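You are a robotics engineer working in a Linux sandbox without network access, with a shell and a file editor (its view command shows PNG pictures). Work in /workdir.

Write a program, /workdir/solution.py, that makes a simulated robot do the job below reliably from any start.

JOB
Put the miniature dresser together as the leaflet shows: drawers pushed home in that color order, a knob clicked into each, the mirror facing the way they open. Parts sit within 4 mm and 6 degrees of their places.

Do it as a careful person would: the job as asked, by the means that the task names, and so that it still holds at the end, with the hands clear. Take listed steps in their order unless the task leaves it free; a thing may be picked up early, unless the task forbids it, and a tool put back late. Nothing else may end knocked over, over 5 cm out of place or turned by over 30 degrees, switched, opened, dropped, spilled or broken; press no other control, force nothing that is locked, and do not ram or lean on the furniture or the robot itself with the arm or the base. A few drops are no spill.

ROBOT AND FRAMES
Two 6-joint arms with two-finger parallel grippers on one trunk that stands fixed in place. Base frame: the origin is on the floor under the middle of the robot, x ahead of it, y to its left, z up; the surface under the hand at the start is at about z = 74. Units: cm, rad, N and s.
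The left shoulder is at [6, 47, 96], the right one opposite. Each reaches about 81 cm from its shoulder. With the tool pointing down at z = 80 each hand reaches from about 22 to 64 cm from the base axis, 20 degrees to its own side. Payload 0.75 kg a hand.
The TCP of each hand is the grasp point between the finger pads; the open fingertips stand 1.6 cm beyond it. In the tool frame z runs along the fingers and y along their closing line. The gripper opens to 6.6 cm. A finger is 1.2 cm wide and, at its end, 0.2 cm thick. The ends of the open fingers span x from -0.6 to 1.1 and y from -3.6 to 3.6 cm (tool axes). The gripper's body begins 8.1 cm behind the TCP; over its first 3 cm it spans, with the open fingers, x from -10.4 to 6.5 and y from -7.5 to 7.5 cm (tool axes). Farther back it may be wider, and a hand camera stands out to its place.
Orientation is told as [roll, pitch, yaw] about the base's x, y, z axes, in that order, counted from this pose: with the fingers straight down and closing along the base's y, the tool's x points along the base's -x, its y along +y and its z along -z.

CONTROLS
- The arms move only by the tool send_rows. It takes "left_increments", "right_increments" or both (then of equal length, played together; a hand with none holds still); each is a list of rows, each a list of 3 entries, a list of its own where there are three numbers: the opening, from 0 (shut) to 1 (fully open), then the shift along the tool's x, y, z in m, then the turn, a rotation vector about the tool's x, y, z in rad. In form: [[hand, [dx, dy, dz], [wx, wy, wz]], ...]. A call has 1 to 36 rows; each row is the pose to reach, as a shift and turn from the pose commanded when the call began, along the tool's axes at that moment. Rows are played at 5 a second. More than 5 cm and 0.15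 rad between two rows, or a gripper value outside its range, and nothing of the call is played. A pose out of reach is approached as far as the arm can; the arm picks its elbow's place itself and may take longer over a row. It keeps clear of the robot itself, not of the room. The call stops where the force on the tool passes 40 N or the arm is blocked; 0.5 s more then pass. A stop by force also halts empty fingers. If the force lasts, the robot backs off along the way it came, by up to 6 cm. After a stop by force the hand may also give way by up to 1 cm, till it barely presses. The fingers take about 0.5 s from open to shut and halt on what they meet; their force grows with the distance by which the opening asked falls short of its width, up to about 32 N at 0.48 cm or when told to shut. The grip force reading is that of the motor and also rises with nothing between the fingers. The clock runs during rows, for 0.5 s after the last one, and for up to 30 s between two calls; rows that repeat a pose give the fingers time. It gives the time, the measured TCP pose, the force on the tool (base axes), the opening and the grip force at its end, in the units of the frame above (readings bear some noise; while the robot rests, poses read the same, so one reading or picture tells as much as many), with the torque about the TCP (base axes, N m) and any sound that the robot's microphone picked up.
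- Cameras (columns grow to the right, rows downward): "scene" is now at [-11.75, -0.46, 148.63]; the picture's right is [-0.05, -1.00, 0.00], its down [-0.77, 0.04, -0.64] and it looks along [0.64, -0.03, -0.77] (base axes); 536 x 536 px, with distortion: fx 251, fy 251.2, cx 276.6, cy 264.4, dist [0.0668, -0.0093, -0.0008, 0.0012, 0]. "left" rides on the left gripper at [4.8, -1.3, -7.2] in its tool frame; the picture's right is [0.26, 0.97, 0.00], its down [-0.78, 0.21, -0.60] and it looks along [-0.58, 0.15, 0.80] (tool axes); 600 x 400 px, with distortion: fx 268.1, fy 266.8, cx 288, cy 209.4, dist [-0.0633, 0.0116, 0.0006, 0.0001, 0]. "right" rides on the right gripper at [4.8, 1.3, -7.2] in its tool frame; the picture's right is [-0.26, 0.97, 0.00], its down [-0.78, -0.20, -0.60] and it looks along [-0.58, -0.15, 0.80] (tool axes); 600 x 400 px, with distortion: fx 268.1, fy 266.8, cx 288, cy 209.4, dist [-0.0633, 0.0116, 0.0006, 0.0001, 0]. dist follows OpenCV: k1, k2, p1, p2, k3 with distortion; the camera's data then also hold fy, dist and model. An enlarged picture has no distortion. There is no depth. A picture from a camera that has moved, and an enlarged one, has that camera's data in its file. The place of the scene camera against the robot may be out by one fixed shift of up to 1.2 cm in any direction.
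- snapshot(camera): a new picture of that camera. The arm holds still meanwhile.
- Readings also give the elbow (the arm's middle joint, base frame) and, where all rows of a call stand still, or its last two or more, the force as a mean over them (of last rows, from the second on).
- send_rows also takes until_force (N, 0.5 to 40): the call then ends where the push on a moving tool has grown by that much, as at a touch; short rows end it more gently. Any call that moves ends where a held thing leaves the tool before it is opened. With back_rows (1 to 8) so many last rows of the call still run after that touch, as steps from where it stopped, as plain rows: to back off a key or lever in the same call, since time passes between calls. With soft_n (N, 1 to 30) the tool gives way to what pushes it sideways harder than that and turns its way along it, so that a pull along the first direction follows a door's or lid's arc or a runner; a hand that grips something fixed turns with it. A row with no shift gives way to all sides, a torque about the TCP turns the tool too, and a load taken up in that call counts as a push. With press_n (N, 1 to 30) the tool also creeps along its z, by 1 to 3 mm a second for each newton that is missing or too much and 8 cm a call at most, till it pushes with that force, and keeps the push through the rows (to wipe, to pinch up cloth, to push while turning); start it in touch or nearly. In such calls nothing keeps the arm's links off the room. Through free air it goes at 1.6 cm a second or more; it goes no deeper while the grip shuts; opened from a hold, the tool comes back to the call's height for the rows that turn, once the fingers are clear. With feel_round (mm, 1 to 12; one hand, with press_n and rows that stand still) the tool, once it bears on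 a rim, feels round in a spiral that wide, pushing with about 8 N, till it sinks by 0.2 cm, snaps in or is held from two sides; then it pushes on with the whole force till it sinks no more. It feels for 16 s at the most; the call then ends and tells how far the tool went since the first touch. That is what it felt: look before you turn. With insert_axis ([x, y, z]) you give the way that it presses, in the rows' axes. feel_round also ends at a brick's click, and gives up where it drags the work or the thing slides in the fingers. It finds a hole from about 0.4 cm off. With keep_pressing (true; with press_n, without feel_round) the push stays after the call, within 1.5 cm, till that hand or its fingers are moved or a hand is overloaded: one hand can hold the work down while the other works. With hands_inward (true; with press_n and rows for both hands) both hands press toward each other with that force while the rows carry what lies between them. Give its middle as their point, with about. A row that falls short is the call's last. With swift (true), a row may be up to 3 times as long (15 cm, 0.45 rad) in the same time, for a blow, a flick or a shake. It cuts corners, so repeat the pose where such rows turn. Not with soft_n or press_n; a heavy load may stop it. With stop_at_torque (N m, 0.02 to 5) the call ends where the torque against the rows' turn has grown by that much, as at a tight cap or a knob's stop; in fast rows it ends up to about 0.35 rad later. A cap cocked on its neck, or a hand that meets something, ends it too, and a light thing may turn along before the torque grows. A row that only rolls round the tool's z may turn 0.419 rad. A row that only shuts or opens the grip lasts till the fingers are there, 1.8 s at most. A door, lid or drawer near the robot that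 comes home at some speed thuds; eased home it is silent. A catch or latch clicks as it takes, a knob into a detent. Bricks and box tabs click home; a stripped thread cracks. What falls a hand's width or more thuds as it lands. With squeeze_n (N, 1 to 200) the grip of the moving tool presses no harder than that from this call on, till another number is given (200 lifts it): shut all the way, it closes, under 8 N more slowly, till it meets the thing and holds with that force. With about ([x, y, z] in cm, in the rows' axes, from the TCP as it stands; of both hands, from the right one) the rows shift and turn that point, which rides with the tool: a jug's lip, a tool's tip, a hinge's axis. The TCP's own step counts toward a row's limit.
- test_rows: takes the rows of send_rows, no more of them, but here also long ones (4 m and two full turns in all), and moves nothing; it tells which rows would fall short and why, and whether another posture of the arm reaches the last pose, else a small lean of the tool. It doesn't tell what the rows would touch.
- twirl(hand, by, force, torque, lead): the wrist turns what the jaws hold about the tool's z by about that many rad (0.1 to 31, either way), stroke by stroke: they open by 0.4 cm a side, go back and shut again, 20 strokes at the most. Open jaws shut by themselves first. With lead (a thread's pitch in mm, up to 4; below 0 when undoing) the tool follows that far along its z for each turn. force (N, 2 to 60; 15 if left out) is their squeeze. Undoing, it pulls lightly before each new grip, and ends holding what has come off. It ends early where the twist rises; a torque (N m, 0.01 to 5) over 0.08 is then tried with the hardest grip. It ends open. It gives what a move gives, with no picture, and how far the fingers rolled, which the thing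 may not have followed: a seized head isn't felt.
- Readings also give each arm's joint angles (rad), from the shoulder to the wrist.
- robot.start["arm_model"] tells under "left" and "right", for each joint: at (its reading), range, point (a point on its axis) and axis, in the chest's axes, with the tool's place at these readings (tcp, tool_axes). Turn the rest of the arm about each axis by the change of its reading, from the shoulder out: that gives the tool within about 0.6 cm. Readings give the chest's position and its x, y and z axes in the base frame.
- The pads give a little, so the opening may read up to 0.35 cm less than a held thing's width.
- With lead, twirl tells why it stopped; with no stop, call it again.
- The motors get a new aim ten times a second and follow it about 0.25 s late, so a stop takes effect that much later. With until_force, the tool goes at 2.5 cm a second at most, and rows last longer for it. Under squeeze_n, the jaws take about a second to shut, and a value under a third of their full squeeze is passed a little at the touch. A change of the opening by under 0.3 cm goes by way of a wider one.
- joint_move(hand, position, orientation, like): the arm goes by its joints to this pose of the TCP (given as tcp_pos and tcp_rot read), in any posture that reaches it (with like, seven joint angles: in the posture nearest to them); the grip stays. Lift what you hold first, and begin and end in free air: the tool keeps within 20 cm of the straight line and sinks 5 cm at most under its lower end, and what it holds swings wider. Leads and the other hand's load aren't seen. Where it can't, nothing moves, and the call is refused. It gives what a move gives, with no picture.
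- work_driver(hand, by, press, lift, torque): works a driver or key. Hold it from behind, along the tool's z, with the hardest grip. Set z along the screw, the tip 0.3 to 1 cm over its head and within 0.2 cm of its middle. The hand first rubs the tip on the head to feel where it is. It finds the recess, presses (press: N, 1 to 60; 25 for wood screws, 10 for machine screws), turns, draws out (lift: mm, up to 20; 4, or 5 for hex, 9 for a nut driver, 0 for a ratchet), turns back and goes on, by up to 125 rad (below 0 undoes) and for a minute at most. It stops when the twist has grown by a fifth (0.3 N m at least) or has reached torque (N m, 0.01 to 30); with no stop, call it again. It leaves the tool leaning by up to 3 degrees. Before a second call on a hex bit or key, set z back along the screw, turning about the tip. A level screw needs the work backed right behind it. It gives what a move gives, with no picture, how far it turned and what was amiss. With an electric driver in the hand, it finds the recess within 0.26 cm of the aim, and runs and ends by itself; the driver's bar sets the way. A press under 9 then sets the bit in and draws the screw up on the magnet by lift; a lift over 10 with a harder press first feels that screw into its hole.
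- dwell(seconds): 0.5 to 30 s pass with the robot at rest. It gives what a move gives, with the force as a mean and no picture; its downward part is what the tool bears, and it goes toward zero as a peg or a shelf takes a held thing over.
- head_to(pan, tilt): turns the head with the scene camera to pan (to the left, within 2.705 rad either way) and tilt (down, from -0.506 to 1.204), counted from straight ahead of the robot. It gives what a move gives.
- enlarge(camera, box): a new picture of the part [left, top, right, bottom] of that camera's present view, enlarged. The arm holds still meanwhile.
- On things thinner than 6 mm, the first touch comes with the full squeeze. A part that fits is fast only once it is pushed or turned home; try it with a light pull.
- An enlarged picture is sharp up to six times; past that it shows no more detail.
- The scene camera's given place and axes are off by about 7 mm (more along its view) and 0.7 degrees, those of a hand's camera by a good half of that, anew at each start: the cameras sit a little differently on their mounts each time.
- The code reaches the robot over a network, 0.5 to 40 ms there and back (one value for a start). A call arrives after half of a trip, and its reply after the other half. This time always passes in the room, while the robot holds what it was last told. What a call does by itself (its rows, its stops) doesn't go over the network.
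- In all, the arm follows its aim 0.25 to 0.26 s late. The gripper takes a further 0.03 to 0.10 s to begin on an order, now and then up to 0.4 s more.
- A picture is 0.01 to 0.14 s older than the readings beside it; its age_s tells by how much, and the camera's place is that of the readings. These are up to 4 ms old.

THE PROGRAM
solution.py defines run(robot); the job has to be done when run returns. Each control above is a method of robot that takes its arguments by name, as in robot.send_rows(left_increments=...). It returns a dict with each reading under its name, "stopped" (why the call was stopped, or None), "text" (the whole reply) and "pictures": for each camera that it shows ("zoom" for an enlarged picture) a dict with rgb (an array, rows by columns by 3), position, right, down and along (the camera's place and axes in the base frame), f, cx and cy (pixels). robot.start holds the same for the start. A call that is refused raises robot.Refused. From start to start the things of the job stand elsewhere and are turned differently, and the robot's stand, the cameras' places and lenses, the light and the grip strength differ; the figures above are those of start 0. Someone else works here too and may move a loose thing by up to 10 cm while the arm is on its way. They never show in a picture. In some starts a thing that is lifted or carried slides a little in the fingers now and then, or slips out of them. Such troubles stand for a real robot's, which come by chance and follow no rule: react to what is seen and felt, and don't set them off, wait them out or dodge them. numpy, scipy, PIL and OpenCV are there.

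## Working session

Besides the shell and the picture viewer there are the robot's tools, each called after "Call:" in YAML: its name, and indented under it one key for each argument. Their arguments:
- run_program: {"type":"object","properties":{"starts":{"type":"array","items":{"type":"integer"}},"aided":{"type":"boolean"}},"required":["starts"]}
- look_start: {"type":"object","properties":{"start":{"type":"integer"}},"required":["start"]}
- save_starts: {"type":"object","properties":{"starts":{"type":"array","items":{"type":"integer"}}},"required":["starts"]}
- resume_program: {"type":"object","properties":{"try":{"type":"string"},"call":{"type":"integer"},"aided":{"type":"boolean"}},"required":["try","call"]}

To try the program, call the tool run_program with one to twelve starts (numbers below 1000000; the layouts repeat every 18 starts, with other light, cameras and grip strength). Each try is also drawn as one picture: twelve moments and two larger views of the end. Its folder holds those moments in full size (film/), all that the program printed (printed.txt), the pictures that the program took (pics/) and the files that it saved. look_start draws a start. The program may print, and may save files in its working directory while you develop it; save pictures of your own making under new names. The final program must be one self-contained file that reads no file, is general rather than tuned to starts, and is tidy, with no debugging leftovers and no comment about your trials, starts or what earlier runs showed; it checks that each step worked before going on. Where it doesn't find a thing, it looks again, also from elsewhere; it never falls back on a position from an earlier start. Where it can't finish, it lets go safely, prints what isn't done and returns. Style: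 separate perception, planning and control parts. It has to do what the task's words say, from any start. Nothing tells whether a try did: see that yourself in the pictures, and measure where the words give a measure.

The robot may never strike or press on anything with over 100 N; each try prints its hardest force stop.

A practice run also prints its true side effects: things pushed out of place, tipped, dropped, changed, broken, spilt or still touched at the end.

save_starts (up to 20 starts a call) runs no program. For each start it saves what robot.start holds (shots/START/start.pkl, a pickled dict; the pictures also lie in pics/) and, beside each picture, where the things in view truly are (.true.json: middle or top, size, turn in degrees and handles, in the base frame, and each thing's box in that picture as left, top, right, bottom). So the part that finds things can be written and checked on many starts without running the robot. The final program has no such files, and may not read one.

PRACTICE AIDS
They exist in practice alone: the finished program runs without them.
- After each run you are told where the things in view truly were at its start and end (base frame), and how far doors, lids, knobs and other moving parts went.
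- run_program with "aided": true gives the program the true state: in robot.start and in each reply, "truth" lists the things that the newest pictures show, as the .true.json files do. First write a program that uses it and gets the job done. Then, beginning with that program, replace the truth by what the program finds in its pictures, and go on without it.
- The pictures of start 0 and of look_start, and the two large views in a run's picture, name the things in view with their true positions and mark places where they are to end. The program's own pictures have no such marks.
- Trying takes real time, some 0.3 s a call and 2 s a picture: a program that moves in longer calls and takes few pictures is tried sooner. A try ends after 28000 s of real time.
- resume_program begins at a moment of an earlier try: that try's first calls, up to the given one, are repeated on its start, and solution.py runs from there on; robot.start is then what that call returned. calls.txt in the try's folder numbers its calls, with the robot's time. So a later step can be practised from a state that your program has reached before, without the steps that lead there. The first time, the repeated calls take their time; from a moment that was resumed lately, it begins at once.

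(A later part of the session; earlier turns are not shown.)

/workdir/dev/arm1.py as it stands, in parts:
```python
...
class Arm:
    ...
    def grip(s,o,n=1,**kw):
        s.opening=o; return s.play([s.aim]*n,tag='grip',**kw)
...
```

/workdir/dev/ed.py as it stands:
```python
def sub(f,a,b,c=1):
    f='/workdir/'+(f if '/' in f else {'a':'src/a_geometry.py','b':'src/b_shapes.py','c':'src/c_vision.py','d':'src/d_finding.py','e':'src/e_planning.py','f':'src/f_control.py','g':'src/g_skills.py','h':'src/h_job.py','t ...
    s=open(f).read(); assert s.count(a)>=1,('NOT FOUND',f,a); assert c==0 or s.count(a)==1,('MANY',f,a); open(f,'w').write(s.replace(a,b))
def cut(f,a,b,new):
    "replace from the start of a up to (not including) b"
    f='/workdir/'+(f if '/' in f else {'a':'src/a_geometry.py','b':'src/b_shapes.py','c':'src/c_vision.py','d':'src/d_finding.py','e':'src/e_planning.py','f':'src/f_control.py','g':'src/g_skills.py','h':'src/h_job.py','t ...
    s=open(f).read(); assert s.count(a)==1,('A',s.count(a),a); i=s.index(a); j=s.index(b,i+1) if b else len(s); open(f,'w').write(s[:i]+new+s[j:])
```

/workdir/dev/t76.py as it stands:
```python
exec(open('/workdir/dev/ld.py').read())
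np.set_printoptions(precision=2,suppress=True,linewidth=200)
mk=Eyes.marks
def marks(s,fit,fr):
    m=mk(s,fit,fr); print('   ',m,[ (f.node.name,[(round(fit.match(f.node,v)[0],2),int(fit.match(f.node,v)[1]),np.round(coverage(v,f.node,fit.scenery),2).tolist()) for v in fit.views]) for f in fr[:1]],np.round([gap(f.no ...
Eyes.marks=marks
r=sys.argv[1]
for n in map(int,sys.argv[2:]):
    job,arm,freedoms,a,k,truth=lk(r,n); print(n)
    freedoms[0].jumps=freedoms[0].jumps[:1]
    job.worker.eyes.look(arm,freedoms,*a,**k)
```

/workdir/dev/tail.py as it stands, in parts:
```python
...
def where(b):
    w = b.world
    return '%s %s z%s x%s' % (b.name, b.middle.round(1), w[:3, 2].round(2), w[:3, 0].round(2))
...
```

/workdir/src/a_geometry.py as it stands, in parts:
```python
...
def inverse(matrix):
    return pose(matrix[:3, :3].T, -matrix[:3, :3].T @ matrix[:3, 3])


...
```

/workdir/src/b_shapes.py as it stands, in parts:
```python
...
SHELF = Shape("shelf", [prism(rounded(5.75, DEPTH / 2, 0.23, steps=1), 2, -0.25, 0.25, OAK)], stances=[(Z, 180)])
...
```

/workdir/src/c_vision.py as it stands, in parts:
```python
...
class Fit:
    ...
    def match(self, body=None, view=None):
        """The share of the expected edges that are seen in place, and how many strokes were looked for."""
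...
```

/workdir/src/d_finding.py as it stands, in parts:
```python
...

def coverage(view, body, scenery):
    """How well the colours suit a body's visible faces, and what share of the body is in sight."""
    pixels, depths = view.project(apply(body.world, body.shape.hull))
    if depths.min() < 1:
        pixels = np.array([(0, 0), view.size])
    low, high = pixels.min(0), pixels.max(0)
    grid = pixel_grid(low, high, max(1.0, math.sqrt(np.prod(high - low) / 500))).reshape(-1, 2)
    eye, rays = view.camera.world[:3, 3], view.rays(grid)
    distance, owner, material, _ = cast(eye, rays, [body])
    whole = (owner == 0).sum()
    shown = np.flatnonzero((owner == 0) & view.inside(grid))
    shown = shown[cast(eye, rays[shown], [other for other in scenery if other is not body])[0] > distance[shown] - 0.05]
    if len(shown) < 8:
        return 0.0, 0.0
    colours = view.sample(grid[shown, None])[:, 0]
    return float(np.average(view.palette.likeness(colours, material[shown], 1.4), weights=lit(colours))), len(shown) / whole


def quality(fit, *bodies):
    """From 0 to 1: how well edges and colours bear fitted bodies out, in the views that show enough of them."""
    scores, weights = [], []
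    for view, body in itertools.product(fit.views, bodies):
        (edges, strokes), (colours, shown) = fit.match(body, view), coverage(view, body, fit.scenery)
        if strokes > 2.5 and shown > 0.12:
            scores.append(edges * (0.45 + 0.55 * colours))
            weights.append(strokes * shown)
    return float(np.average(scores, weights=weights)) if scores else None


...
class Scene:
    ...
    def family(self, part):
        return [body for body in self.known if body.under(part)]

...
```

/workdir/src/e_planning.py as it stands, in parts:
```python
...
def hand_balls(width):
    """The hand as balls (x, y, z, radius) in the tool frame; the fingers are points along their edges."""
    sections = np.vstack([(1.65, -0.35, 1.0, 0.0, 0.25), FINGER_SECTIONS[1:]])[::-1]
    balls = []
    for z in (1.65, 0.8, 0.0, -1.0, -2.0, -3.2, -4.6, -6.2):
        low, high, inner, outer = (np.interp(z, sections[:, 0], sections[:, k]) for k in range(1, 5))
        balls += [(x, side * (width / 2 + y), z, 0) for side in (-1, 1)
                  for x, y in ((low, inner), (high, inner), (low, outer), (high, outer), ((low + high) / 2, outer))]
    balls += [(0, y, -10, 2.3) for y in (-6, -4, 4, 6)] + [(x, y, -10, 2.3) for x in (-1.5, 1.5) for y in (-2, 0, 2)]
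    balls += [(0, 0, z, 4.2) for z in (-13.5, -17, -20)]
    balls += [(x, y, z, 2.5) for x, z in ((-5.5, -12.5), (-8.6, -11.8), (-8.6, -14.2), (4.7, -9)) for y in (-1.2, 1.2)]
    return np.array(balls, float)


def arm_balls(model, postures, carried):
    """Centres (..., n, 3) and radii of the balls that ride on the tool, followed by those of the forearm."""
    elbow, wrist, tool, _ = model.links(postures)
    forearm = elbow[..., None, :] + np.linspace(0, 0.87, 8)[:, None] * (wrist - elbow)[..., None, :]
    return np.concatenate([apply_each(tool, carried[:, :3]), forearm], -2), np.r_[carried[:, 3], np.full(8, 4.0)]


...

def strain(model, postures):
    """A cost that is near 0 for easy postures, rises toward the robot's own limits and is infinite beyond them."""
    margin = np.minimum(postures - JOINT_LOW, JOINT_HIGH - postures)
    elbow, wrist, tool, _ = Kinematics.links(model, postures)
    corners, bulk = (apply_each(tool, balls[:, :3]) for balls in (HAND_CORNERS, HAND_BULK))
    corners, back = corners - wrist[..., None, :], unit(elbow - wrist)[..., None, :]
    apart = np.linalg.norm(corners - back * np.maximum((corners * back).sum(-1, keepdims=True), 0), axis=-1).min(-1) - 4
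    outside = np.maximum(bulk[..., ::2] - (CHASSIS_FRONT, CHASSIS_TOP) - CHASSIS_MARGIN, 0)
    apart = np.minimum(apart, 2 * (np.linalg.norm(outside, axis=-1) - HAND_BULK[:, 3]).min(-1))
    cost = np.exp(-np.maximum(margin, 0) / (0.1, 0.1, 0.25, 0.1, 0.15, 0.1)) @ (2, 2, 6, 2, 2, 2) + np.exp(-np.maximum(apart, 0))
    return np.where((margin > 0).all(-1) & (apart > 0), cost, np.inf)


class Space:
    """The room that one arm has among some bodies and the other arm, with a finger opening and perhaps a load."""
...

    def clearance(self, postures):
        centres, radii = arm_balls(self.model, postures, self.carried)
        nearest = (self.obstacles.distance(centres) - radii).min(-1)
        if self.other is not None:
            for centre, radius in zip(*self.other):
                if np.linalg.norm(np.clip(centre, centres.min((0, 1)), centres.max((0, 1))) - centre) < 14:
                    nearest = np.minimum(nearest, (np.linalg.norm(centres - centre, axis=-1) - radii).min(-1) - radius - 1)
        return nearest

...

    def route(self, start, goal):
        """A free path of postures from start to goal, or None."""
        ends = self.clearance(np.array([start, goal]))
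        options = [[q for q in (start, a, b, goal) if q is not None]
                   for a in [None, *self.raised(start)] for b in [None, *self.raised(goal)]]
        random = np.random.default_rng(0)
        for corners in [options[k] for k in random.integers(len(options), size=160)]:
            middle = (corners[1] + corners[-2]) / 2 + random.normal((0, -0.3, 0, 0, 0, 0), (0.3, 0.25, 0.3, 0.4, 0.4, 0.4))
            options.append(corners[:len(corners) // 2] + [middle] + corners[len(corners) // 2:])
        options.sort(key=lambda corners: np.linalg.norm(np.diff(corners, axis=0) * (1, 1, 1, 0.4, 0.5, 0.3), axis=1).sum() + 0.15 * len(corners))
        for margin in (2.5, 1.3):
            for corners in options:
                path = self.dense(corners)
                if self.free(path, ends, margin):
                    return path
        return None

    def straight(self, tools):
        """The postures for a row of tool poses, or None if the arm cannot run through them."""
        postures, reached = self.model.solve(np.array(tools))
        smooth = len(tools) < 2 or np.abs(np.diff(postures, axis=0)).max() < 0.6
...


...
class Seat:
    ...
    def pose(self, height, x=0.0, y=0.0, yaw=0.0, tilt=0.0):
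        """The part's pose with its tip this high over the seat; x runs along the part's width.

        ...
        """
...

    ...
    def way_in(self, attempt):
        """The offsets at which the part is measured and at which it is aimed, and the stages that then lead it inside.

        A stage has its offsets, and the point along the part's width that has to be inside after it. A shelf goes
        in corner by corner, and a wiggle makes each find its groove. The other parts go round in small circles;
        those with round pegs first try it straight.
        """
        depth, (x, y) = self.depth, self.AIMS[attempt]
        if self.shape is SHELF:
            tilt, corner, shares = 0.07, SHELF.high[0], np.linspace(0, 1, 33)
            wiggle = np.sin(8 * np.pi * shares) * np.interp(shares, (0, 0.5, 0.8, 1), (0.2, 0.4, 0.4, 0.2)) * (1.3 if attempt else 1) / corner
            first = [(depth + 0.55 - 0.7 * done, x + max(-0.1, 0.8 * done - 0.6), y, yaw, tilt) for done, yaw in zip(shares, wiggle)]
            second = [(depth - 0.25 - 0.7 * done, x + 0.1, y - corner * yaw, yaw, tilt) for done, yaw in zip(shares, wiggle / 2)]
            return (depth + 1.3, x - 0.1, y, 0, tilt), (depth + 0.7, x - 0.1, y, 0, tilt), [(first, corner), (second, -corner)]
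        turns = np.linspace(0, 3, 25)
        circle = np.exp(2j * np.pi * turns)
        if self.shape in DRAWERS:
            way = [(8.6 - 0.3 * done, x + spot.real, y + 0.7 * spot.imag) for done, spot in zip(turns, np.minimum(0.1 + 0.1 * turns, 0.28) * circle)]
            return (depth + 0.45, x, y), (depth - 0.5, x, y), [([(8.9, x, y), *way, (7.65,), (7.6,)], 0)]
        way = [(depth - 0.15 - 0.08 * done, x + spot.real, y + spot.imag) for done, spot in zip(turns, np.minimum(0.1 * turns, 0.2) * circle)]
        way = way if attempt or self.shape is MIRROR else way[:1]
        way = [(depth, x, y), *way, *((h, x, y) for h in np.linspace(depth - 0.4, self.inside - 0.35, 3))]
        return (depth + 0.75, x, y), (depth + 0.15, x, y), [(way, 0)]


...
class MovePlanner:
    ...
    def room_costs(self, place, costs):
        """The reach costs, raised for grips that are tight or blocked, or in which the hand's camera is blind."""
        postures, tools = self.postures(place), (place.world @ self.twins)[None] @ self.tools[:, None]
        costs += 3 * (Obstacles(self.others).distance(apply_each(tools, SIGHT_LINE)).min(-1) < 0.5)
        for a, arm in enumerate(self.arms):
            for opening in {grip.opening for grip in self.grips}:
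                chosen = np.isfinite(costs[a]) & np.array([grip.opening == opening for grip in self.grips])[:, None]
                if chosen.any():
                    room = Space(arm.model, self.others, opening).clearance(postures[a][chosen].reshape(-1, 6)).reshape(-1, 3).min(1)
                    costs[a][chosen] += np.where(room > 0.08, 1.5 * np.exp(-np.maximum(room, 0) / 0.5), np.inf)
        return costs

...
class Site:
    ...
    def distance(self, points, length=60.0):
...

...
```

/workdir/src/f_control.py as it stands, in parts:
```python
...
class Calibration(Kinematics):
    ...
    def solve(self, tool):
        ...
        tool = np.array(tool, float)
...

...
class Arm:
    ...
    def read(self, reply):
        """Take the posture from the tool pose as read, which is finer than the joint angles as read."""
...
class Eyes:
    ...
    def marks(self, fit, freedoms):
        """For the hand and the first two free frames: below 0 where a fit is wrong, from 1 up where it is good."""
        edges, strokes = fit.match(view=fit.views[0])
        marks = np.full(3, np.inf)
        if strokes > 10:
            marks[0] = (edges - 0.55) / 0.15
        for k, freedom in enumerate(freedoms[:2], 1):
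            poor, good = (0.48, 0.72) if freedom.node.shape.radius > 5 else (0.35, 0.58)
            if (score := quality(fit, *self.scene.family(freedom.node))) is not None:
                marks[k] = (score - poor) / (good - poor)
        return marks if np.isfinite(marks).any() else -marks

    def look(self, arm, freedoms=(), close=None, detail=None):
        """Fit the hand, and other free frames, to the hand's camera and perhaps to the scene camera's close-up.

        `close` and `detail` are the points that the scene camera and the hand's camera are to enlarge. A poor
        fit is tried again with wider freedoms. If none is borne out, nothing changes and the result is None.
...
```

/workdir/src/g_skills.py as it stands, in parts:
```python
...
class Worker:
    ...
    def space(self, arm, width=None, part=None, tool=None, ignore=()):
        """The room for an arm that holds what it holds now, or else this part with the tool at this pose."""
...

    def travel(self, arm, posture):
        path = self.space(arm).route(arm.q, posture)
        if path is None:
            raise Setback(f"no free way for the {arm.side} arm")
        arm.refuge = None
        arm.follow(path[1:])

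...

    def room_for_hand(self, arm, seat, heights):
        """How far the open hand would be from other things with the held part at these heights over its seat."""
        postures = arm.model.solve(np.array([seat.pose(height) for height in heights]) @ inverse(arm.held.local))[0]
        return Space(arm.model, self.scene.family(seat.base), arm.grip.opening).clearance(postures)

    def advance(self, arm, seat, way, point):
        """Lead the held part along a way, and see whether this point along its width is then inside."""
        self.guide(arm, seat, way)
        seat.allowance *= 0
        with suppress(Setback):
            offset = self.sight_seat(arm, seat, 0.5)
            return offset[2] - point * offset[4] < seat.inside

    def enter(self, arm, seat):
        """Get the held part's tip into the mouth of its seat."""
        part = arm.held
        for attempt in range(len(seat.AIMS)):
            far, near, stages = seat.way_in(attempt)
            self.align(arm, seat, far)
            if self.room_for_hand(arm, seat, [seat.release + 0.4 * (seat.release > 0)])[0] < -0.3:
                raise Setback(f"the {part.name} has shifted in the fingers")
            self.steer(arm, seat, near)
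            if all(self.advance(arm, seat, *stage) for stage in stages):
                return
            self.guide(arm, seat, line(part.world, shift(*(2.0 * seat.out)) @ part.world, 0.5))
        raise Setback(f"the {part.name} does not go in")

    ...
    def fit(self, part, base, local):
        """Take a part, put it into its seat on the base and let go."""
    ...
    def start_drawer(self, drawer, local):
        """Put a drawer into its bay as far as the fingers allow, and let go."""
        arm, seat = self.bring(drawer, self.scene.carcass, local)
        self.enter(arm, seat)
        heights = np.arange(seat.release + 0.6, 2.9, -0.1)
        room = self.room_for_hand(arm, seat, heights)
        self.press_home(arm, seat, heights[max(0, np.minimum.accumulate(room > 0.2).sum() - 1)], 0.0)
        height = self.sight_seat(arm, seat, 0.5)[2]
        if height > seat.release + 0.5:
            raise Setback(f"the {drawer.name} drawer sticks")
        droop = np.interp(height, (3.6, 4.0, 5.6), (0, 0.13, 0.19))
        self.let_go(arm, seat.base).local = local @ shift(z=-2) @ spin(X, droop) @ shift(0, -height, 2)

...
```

```bash
cd /workdir; cat > /tmp/e6.py <<'EOF'
exec(open('/workdir/dev/ed.py').read())
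sub('d','def coverage(view, body, scenery):','def coverage(view, body, scenery, tolerance=1.4):')
sub('d','material[shown], 1.4), weights','material[shown], tolerance), weights')
sub('d','def quality(fit, *bodies):','def quality(fit, *bodies, tolerance=1.4):')
sub('d','coverage(view, body, fit.scenery)\n','coverage(view, body, fit.scenery, tolerance)\n')
sub('f','quality(fit, *self.scene.family(freedom.node)))','quality(fit, *self.scene.family(freedom.node), tolerance=2.4))')
sub('f','(0.48, 0.72) if','(0.5, 0.72) if')
# routes
sub('e','def route(self, start, goal):','def route(self, start, goal, margins=(2.5, 1.3)):')
sub('e','for margin in (2.5, 1.3):','for margin in margins:')
sub('g','self.space(arm).route(arm.q, posture)','self.space(arm).route(arm.q, posture, (2.5, 1.3, 0.6, 0.0))')
# hand body
sub('e','''    balls += [(0, y, -10, 2.3) for y in (-6, -4, 4, 6)] + [(x, y, -10, 2.3) for x in (-1.5, 1.5) for y in (-2, 0, 2)]
''','''    balls += [(x, y, -10, 2.3) for x, y in ((-1.2, 6), (0.3, 6), (-2.2, 3.8), (0.8, 4), (-3.5, 1.5), (1.5, 1.5)) for y in (-y, y)]
''')
cut('e','    def clearance(self, postures):','        if self.other is not None:','''    def clearance(self, postures, bulk=0.0):
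        """How far the arm stays from all things, if its bulky parts are taken to be this much thicker."""
        centres, radii = arm_balls(self.model, postures, self.carried)
        radii = radii + bulk * (radii > 0)
        nearest = (self.obstacles.distance(centres) - radii).min(-1)
''')
sub('e','''                    room = Space(arm.model, self.others, opening).clearance(postures[a][chosen].reshape(-1, 6)).reshape(-1, 3).min(1)
                    costs[a][chosen] += np.where(room > 0.08, 1.5 * np.exp(-np.maximum(room, 0) / 0.5), np.inf)
''','''                    room, beside_bulk = Space(arm.model, self.others, opening).gaps(postures[a][chosen]).min(-1)
                    costs[a][chosen] += np.where(room > 0.08, 1.5 * np.exp(-np.maximum(room, 0) / 0.5) + 2.5 * np.exp(-np.maximum(beside_bulk, 0)), np.inf)
''')
cut('e','    def clearance(self, postures, bulk=0.0):','        if self.other is not None:','''    def gaps(self, postures):
        """How far the whole arm, and how far its bulky parts, stay from the bodies."""
        centres, radii = arm_balls(self.model, postures, self.carried)
        gaps = self.obstacles.distance(centres) - radii
        return np.array([gaps.min(-1), gaps[..., radii > 0].min(-1)])

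    def clearance(self, postures):
        """How far the arm stays from the bodies and from the other arm."""
        centres, radii = arm_balls(self.model, postures, self.carried)
        nearest = (self.obstacles.distance(centres) - radii).min(-1)
''')
# shelf stages
cut('e','            tilt, corner, shares = 0.07','        turns = np.linspace(0, 3, 25)','''            tilt, corner, shares = 0.07, SHELF.high[0], np.linspace(0, 1, 33)
            wiggle = np.sin(8 * np.pi * shares) * np.interp(shares, (0, 0.4, 0.8, 1), (0.2, 0.4, 0.4, 0.2)) * (1.3 if attempt else 1) / corner
            first = [(depth + h, x - 0.6, y, yaw, tilt) for h, yaw in zip(np.linspace(0.6, -0.12, 8), wiggle)]
            first += [(depth - 0.12, x - 0.45 + 0.75 * done, y, yaw, tilt) for done, yaw in zip(shares, wiggle)]
            second = [(depth - 0.25 - 0.7 * done, x + 0.1 + 0.2 * done, y - corner * yaw, yaw, tilt) for done, yaw in zip(shares, wiggle / 2)]
            return (depth + 1.3, x - 0.6, y, 0, tilt), (depth + 0.7, x - 0.6, y, 0, tilt), [(first, corner), (second, -corner)]
''')
sub('e','''A shelf goes
        in corner by corner, and a wiggle makes each find its groove. The other parts go round in small circles;
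        those with round pegs first try it straight.''','''A shelf goes
        in corner by corner, the first from within the carcass, and a wiggle makes each find its groove. The other
        parts go round in small circles; those with round pegs first try it straight.''')
cut('g','    def room_for_hand','    def advance','''    def room_for_hand(self, arm, seat, heights):
        """How far the open hand would be from other things with the held part at these heights over its seat."""
        postures = arm.model.solve(np.array([seat.pose(height) for height in heights]) @ inverse(arm.held.local))[0]
        rooms = Space(arm.model, self.scene.family(seat.base), arm.grip.opening).clearance(postures)
        return np.where(np.isfinite(strain(arm.model, postures, 0.1)), rooms, -np.inf)

''')
sub('g','''            if self.room_for_hand(arm, seat, [seat.release + 0.4 * (seat.release > 0)])[0] < -0.3:
''','''            last, needed = (seat.release + 0.45, 0.1) if seat.release else (0, -0.3)
            if self.room_for_hand(arm, seat, [far[0], last]).min() < needed:
''')
sub('g','''        heights = np.arange(seat.release + 0.6, 2.9, -0.1)''','''        heights = np.arange(seat.release + 0.3, 2.9, -0.1)''')
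sub('e','def strain(model, postures):','def strain(model, postures, give=0.0):')
sub('e','''infinite beyond them."""
    margin''','''infinite beyond them.

    The limits keep some room in hand, of which `give` (rad) may be used up.
    """
    margin''')
sub('e','np.where((margin > 0).all(-1) & (apart > 0), cost, np.inf)','np.where((margin > -give).all(-1) & (apart > -10 * give), cost, np.inf)')
EOF
python /tmp/e6.py; (python dev/dry.py 0 1 2 3 4 5 6 7 8 > /tmp/d1.txt 2>&1 &) ; python dev/t64.py 026_start44 027_start29 2>&1 | cut -c1-140 | tail -70
```

```text
start44 #185 look r 0.82/286 0.85/551  | shelf q0.64 1.53 21.5 | carcass q0.80 1.23 2.1  7.8s WIDE
        -> 0.80 shelf q0.66 1.52 21.6 | carcass q0.79 1.23 2.1 WIDE 10.9s
start44 #188 look r 0.76/307 0.86/508  | shelf q0.68 0.01 0.3 | carcass q0.77 0.00 0.0  2.8s
        -> 0.75 shelf q0.67 0.02 0.2 | carcass q0.76 0.00 0.0 0.9s
start44 #201 look r 0.80/179 0.88/444  | shelf q0.70 0.09 0.7 | carcass q0.80 0.23 0.0  3.2s
        -> 0.79 shelf q0.71 0.09 0.6 | carcass q0.79 0.22 0.1 0.3s
start44 #212 look r 0.76/306 0.87/512  | shelf q0.89 0.90 6.9 | carcass q0.76 0.01 0.2  6.8s WIDE
        -> 0.76 shelf q0.87 0.90 7.0 | carcass q0.75 0.01 0.2 WIDE 1.4s
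start44 #300 look r 0.77/489  | carcass q0.71 0.15 0.3  1.9s
        -> 0.76 carcass q0.71 0.19 0.4 0.5s
start44 #441 look l 0.79/327 0.83/577  | green q0.71 0.07 0.2 | carcass q0.80 0.05 0.1  3.7s
        -> 0.77 green q0.71 0.06 0.1 | carcass q0.79 0.04 0.1 0.8s
start44 #599 look r FAIL  | knob q0.00 0.00 0.0 | carcass q0.00 0.00 0.0 | blue q0.00 0.00 0.0  11.5s
        -> 0.70 knob q0.44 0.01 0.2 | carcass q0.69 0.08 0.4 | blue q0.37 0.09 0.2 1.0s
start44 #619 look r 0.80/355 0.72/558  | knob q0.56 0.03 0.2 | carcass q0.71 0.16 0.8 | blue q0.56 0.08 0.2  3.9s
        -> 0.77 knob q0.54 0.03 0.0 | carcass q0.70 0.16 0.8 | blue q0.54 0.09 0.2 1.0s
start44 #628 look r 0.80/295 0.68/429  | knob q0.55 0.02 0.3 | carcass q0.77 0.07 0.5 | blue q0.67 0.22 0.1  13.3s
        -> 0.75 knob q0.53 0.02 0.2 | carcass q0.74 0.07 0.5 | blue q0.59 0.20 0.1 1.1s
start44 #636 look r 0.73/511 0.70/500  | blue q0.67 0.20 1.1 | carcass q0.73 0.14 0.4  4.1s
        -> 0.72 blue q0.64 0.21 1.4 | carcass q0.73 0.13 0.4 WIDE 6.8s
start44 #725 look r 0.70/584 0.75/662  | green q0.74 0.18 0.2 | carcass q0.69 0.06 0.2  3.1s
        -> 0.68 green q0.71 0.18 0.2 | carcass q0.66 0.05 0.3 5.0s
start29 #34 look l 0.80/339  | carcass q0.58 0.14 0.1  2.8s
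        -> 0.77 carcass q0.56 0.14 0.1 1.6s
start29 #55 look l 0.71/342  | carcass q0.65 0.03 0.1  2.8s
        -> 0.67 carcass q0.63 0.02 0.2 1.4s
start29 #83 look r 0.87/325 0.83/635  | shelf q0.84 0.66 0.2 | carcass q0.77 0.04 0.0  5.3s WIDE
        -> 0.84 shelf q0.66 0.30 0.5 | carcass q0.76 0.02 0.0 0.9s
start29 #251 look r 0.85/286 0.89/496  | top q0.87 0.13 0.4 | carcass q0.69 0.02 0.2  3.4s
        -> 0.85 top q0.87 0.13 0.4 | carcass q0.67 0.02 0.2 0.5s
start29 #255 look r 0.84/298 0.90/542  | top q0.87 0.00 0.0 | carcass q0.71 0.08 0.2  3.8s
        -> 0.83 top q0.86 0.00 0.0 | carcass q0.69 0.08 0.2 0.8s
start29 #259 look r 0.85/296 0.90/542  | top q0.87 0.02 0.6 | carcass q0.71 0.02 0.2  4.2s
        -> 0.85 top q0.86 0.02 0.6 | carcass q0.69 0.02 0.2 0.8s
start29 #274 look l 0.76/282 0.87/710  | cream q0.73 0.68 33.0 | carcass q0.90 0.05 0.2  11.3s WIDE
        -> 0.75 cream q0.73 0.57 32.7 | carcass q0.90 0.03 0.2 WIDE 12.1s
start29 #277 look l 0.80/276 0.91/528  | cream q0.75 0.08 0.7 | carcass q0.93 0.07 0.2  4.7s WIDE
        -> 0.74 cream q0.72 0.06 0.4 | carcass q0.92 0.03 0.2 0.7s
start29 #283 look l 0.75/291 0.84/479  | cream q0.70 0.01 0.3 | carcass q0.85 0.66 2.5  11.4s WIDE
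        -> 0.74 cream q0.69 0.00 0.3 | carcass q0.84 0.66 2.5 WIDE 1.5s
start29 #294 look l 0.74/356  | cream q0.66 0.24 5.7  5.3s WIDE
        -> 0.73 cream q0.66 0.23 5.7 WIDE 6.1s
start29 #311 look l 0.73/204 0.90/754  | cream q0.70 0.07 0.9 | carcass q0.83 0.03 0.3  14.9s
        -> 0.71 cream q0.69 0.07 0.9 | carcass q0.82 0.03 0.3 0.9s
start29 #314 look l 0.71/184 0.89/765  | cream q0.70 0.00 0.1 | carcass q0.84 0.03 0.3  18.7s
        -> 0.70 cream q0.70 0.00 0.1 | carcass q0.83 0.03 0.3 3.1s
start29 #318 look l 0.73/164 0.85/621  | cream q0.66 0.01 0.3 | carcass q0.79 0.15 1.1  17.1s
        -> 0.70 cream q0.66 0.01 0.3 | carcass q0.78 0.15 1.1 0.8s
start29 #348 look l 0.78/353 0.88/689  | green q0.71 0.00 0.1 | carcass q0.77 0.04 0.1  3.9s
        -> 0.76 green q0.69 0.00 0.1 | carcass q0.76 0.04 0.1 0.9s
start29 #354 look l 0.78/350 0.88/694  | green q0.64 0.07 0.7 | carcass q0.84 0.06 0.3  13.1s
        -> 0.76 green q0.61 0.08 0.7 | carcass q0.83 0.06 0.3 0.9s
start29 #357 look l 0.75/369 0.87/616  | green q0.58 0.02 0.5 | carcass q0.80 0.05 0.3  13.5s
        -> 0.74 green q0.56 0.02 0.5 | carcass q0.79 0.05 0.3 1.0s
start29 #398 look l 0.77/436 0.84/188  | teal q0.76 0.89 1.5 | carcass q0.90 0.08 0.2  5.0s WIDE
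        -> 0.77 teal q0.76 0.90 1.6 | carcass q0.89 0.09 0.2 WIDE 3.4s
start29 #401 look l 0.78/399 0.87/143  | teal q0.71 0.01 0.1 | carcass q0.91 0.03 0.2  5.6s
        -> 0.77 teal q0.72 0.01 0.1 | carcass q0.90 0.03 0.2 0.6s
start29 #405 look l 0.75/388 0.74/162  | teal q0.68 0.01 0.1 | carcass q0.91 0.05 0.2  9.8s
        -> 0.73 teal q0.65 0.01 0.1 | carcass q0.89 0.05 0.2 1.9s
start29 #408 look l FAIL  | teal q0.00 0.00 0.0 | carcass q0.00 0.00 0.0  14.1s
        -> 0.61 teal q0.40 0.02 0.2 | carcass q0.90 0.08 0.4 16.5s
start29 #473 look l 0.72/131 0.80/679  | blue q0.73 0.68 4.2 | carcass q0.71 0.04 0.3  7.5s WIDE
        -> 0.71 blue q0.75 0.67 4.2 | carcass q0.71 0.04 0.2 WIDE 6.0s
start29 #505 look l 0.75/142  | blue q0.71 0.06 0.1  2.3s
        -> 0.73 blue q0.67 0.06 0.1 1.2s
start29 #513 look l 0.73/116 0.81/685  | blue q0.75 0.08 0.3 | carcass q0.71 0.02 0.3  5.7s
        -> 0.73 blue q0.73 0.07 0.3 | carcass q0.71 0.03 0.2 1.1s
start29 #529 look l 0.77/96 0.80/594  | blue q0.71 0.01 1.1 | carcass q0.75 0.01 0.3  32.1s
        -> 0.80 blue q0.67 0.01 1.2 | carcass q0.76 0.03 0.3 WIDE 16.3s
```

```bash
cd /workdir; cat > /tmp/e7.py <<'EOF'
exec(open('/workdir/dev/ed.py').read())
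cut('f','''        """For the hand and the first two free frames''','''        return marks if''','''        """For the hand and the first two free frames: below 0 where a fit is wrong, from 1 up where it is good.

        Colours that odd light may account for keep a fit from being good, but do not make it wrong.
        """
        edges, strokes = fit.match(view=fit.views[0])
        marks = np.full(3, np.inf)
        if strokes > 10:
            marks[0] = (edges - 0.55) / 0.15
        for k, freedom in enumerate(freedoms[:2], 1):
            poor, good = (0.5, 0.72) if freedom.node.shape.radius > 5 else (0.37, 0.58)
            bodies = self.scene.family(freedom.node)
            if (score := quality(fit, *bodies)) is not None:
                score = score if score > poor else min(quality(fit, *bodies, tolerance=3.0), poor + 0.01)
                marks[k] = (score - poor) / (good - poor)
''')
EOF
python /tmp/e7.py; python dev/t76.py 027_start29 408 | cut -c1-30;  python dev/t76.py 026_start44 182 599| cut -c1-30; sleep 200; cat /tmp/d1.txt | grep -v together
```

```text
408
    [0.39 0.05 1.81] [('teal',
    [0.46 0.05 1.8 ] [('teal',
    [0.15 0.05 1.82] [('teal',
    [0.46 0.05 1.78] [('teal',
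182
0 site 21.0 -1.0 caR shR shR shR caR toR* toR crL grL teL* teLw0.5 blL* blLw0.5 knR knR knR knR miR rows 2490 41s
1 site 21.0 -3.0 knR caR shR shR shR caR toR* toR crLp* crL grL teLw0.5 blL* blLw0.5 knR knR knR knR miR rows 2773 53s
2 site 21.0 -6.0 crL grL caR shR shR shR caR toR* toR crL grL teL* teLw-0.4 blL* blLw0.5 knR knR knR knR miR rows 2835 49s
3 site 26.0 -7.0 crR teL knR caR shR shR shR caR toR crR grLw0.2 teL* teLw-0.4 blLw0.5 knR knR knR knR miR rows 2804 45s
4 site 21.0 2.0 crLp knR knR caL* caL shR shR shR caL toR* toR crL grL teLw0.5 blRw0.5 knR knR knR knR miR rows 2807 48s
5 site 21.0 2.0 crLs blR knR caL shR shR shR caL toR* toR crL grL teLp* teLw-0.4 blRw0.5 knR knR knR knR miR rows 2782 43s
6 site 21.0 -1.0 crRp* crLs caL shR shR shR knR caR toR crL grL teL* teLw-0.4 blL* blLw0.5 knR knR knR knR miR rows 2728 46sTraceback (most recent call last):
  File "/workdir/dev/t76.py", line 10, in <module>
    freedoms[0].jumps=freedoms[0].jumps[:1]
                      ^^^^^^^^^^^^^^^^^
AttributeError: 'Freedom' object has no attribute 'jumps'
```

```bash
cd /workdir; cat /tmp/d1.txt 2>/dev/null | tail -30; ls; wc -l src/*; ps aux | grep python | head
```

```text
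The dresser is together.
0 site 21.0 -1.0 caR shR shR shR caR toR* toR crL grL teL* teLw0.5 blL* blLw0.5 knR knR knR knR miR rows 2490 41s
The dresser is together.
1 site 21.0 -3.0 knR caR shR shR shR caR toR* toR crLp* crL grL teLw0.5 blL* blLw0.5 knR knR knR knR miR rows 2773 53s
The dresser is together.
2 site 21.0 -6.0 crL grL caR shR shR shR caR toR* toR crL grL teL* teLw-0.4 blL* blLw0.5 knR knR knR knR miR rows 2835 49s
The dresser is together.
3 site 26.0 -7.0 crR teL knR caR shR shR shR caR toR crR grLw0.2 teL* teLw-0.4 blLw0.5 knR knR knR knR miR rows 2804 45s
The dresser is together.
4 site 21.0 2.0 crLp knR knR caL* caL shR shR shR caL toR* toR crL grL teLw0.5 blRw0.5 knR knR knR knR miR rows 2807 48s
The dresser is together.
5 site 21.0 2.0 crLs blR knR caL shR shR shR caL toR* toR crL grL teLp* teLw-0.4 blRw0.5 knR knR knR knR miR rows 2782 43s
The dresser is together.
6 site 21.0 -1.0 crRp* crLs caL shR shR shR knR caR toR crL grL teL* teLw-0.4 blL* blLw0.5 knR knR knR knR miR rows 2728 46s
The dresser is together.
7 site 21.0 -1.0 crL teL caR shR shR shR caR toR* toR crL grL teL* teRw-0.4 blLw0.5 knR knR knR knR* knR miR rows 2786 48s
dev
pics
runs
shots
solution.py
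src
src_planA
src_v10
src_v7
src_v8
src_v9
start0
v
   191 src/a_geometry.py
   194 src/b_shapes.py
   450 src/c_vision.py
   355 src/d_finding.py
   537 src/e_planning.py
   377 src/f_control.py
   422 src/g_skills.py
   135 src/h_job.py
  2661 total
agent     9267  0.0  0.0   4320  2680 ?        S    06:08   0:00 grep python
```

```bash
cd /workdir; cat dev/ed.py; cat dev/build.py
```

```text
def sub(f,a,b,c=1):
    f='/workdir/'+(f if '/' in f else {'a':'src/a_geometry.py','b':'src/b_shapes.py','c':'src/c_vision.py','d':'src/d_finding.py','e':'src/e_planning.py','f':'src/f_control.py','g':'src/g_skills.py','h':'src/h_job.py','t':'dev/tail.py'}[f])
    s=open(f).read(); assert s.count(a)>=1,('NOT FOUND',f,a); assert c==0 or s.count(a)==1,('MANY',f,a); open(f,'w').write(s.replace(a,b))
def cut(f,a,b,new):
    "replace from the start of a up to (not including) b"
    f='/workdir/'+(f if '/' in f else {'a':'src/a_geometry.py','b':'src/b_shapes.py','c':'src/c_vision.py','d':'src/d_finding.py','e':'src/e_planning.py','f':'src/f_control.py','g':'src/g_skills.py','h':'src/h_job.py','t':'dev/tail.py'}[f])
    s=open(f).read(); assert s.count(a)==1,('A',s.count(a),a); i=s.index(a); j=s.index(b,i+1) if b else len(s); open(f,'w').write(s[:i]+new+s[j:])
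# usage: build.py final | build.py [stop=N] [from=RUN:STEP] [exp=file]
import sys,glob,base64,pickle
src=''.join(open(f).read() for f in sorted(glob.glob('/workdir/src/*.py')))
if sys.argv[1:]!=['final']:
    o=dict(a.split('=') for a in sys.argv[1:]); DEV={'quiet':1}
    if 'stop' in o: DEV['stop']=int(o['stop'])
    if 'from' in o:
        r,k=o['from'].split(':'); d=glob.glob('/workdir/runs/'+r+'*')[0]; b=open(f'{d}/c{int(k):02d}.pk','rb').read()
        DEV.update(state=base64.b64encode(b).decode(),first=int(o.get('first',k))); print('resume',d.split('/')[-1],'call',pickle.loads(b)[0])
    src+=open('/workdir/dev/tail.py').read()+'DEV = %r\n'%DEV
    if 'exp' in o: src+=open(o['exp']).read()
compile(src,'solution.py','exec'); open('/workdir/solution.py','w').write(src)
```

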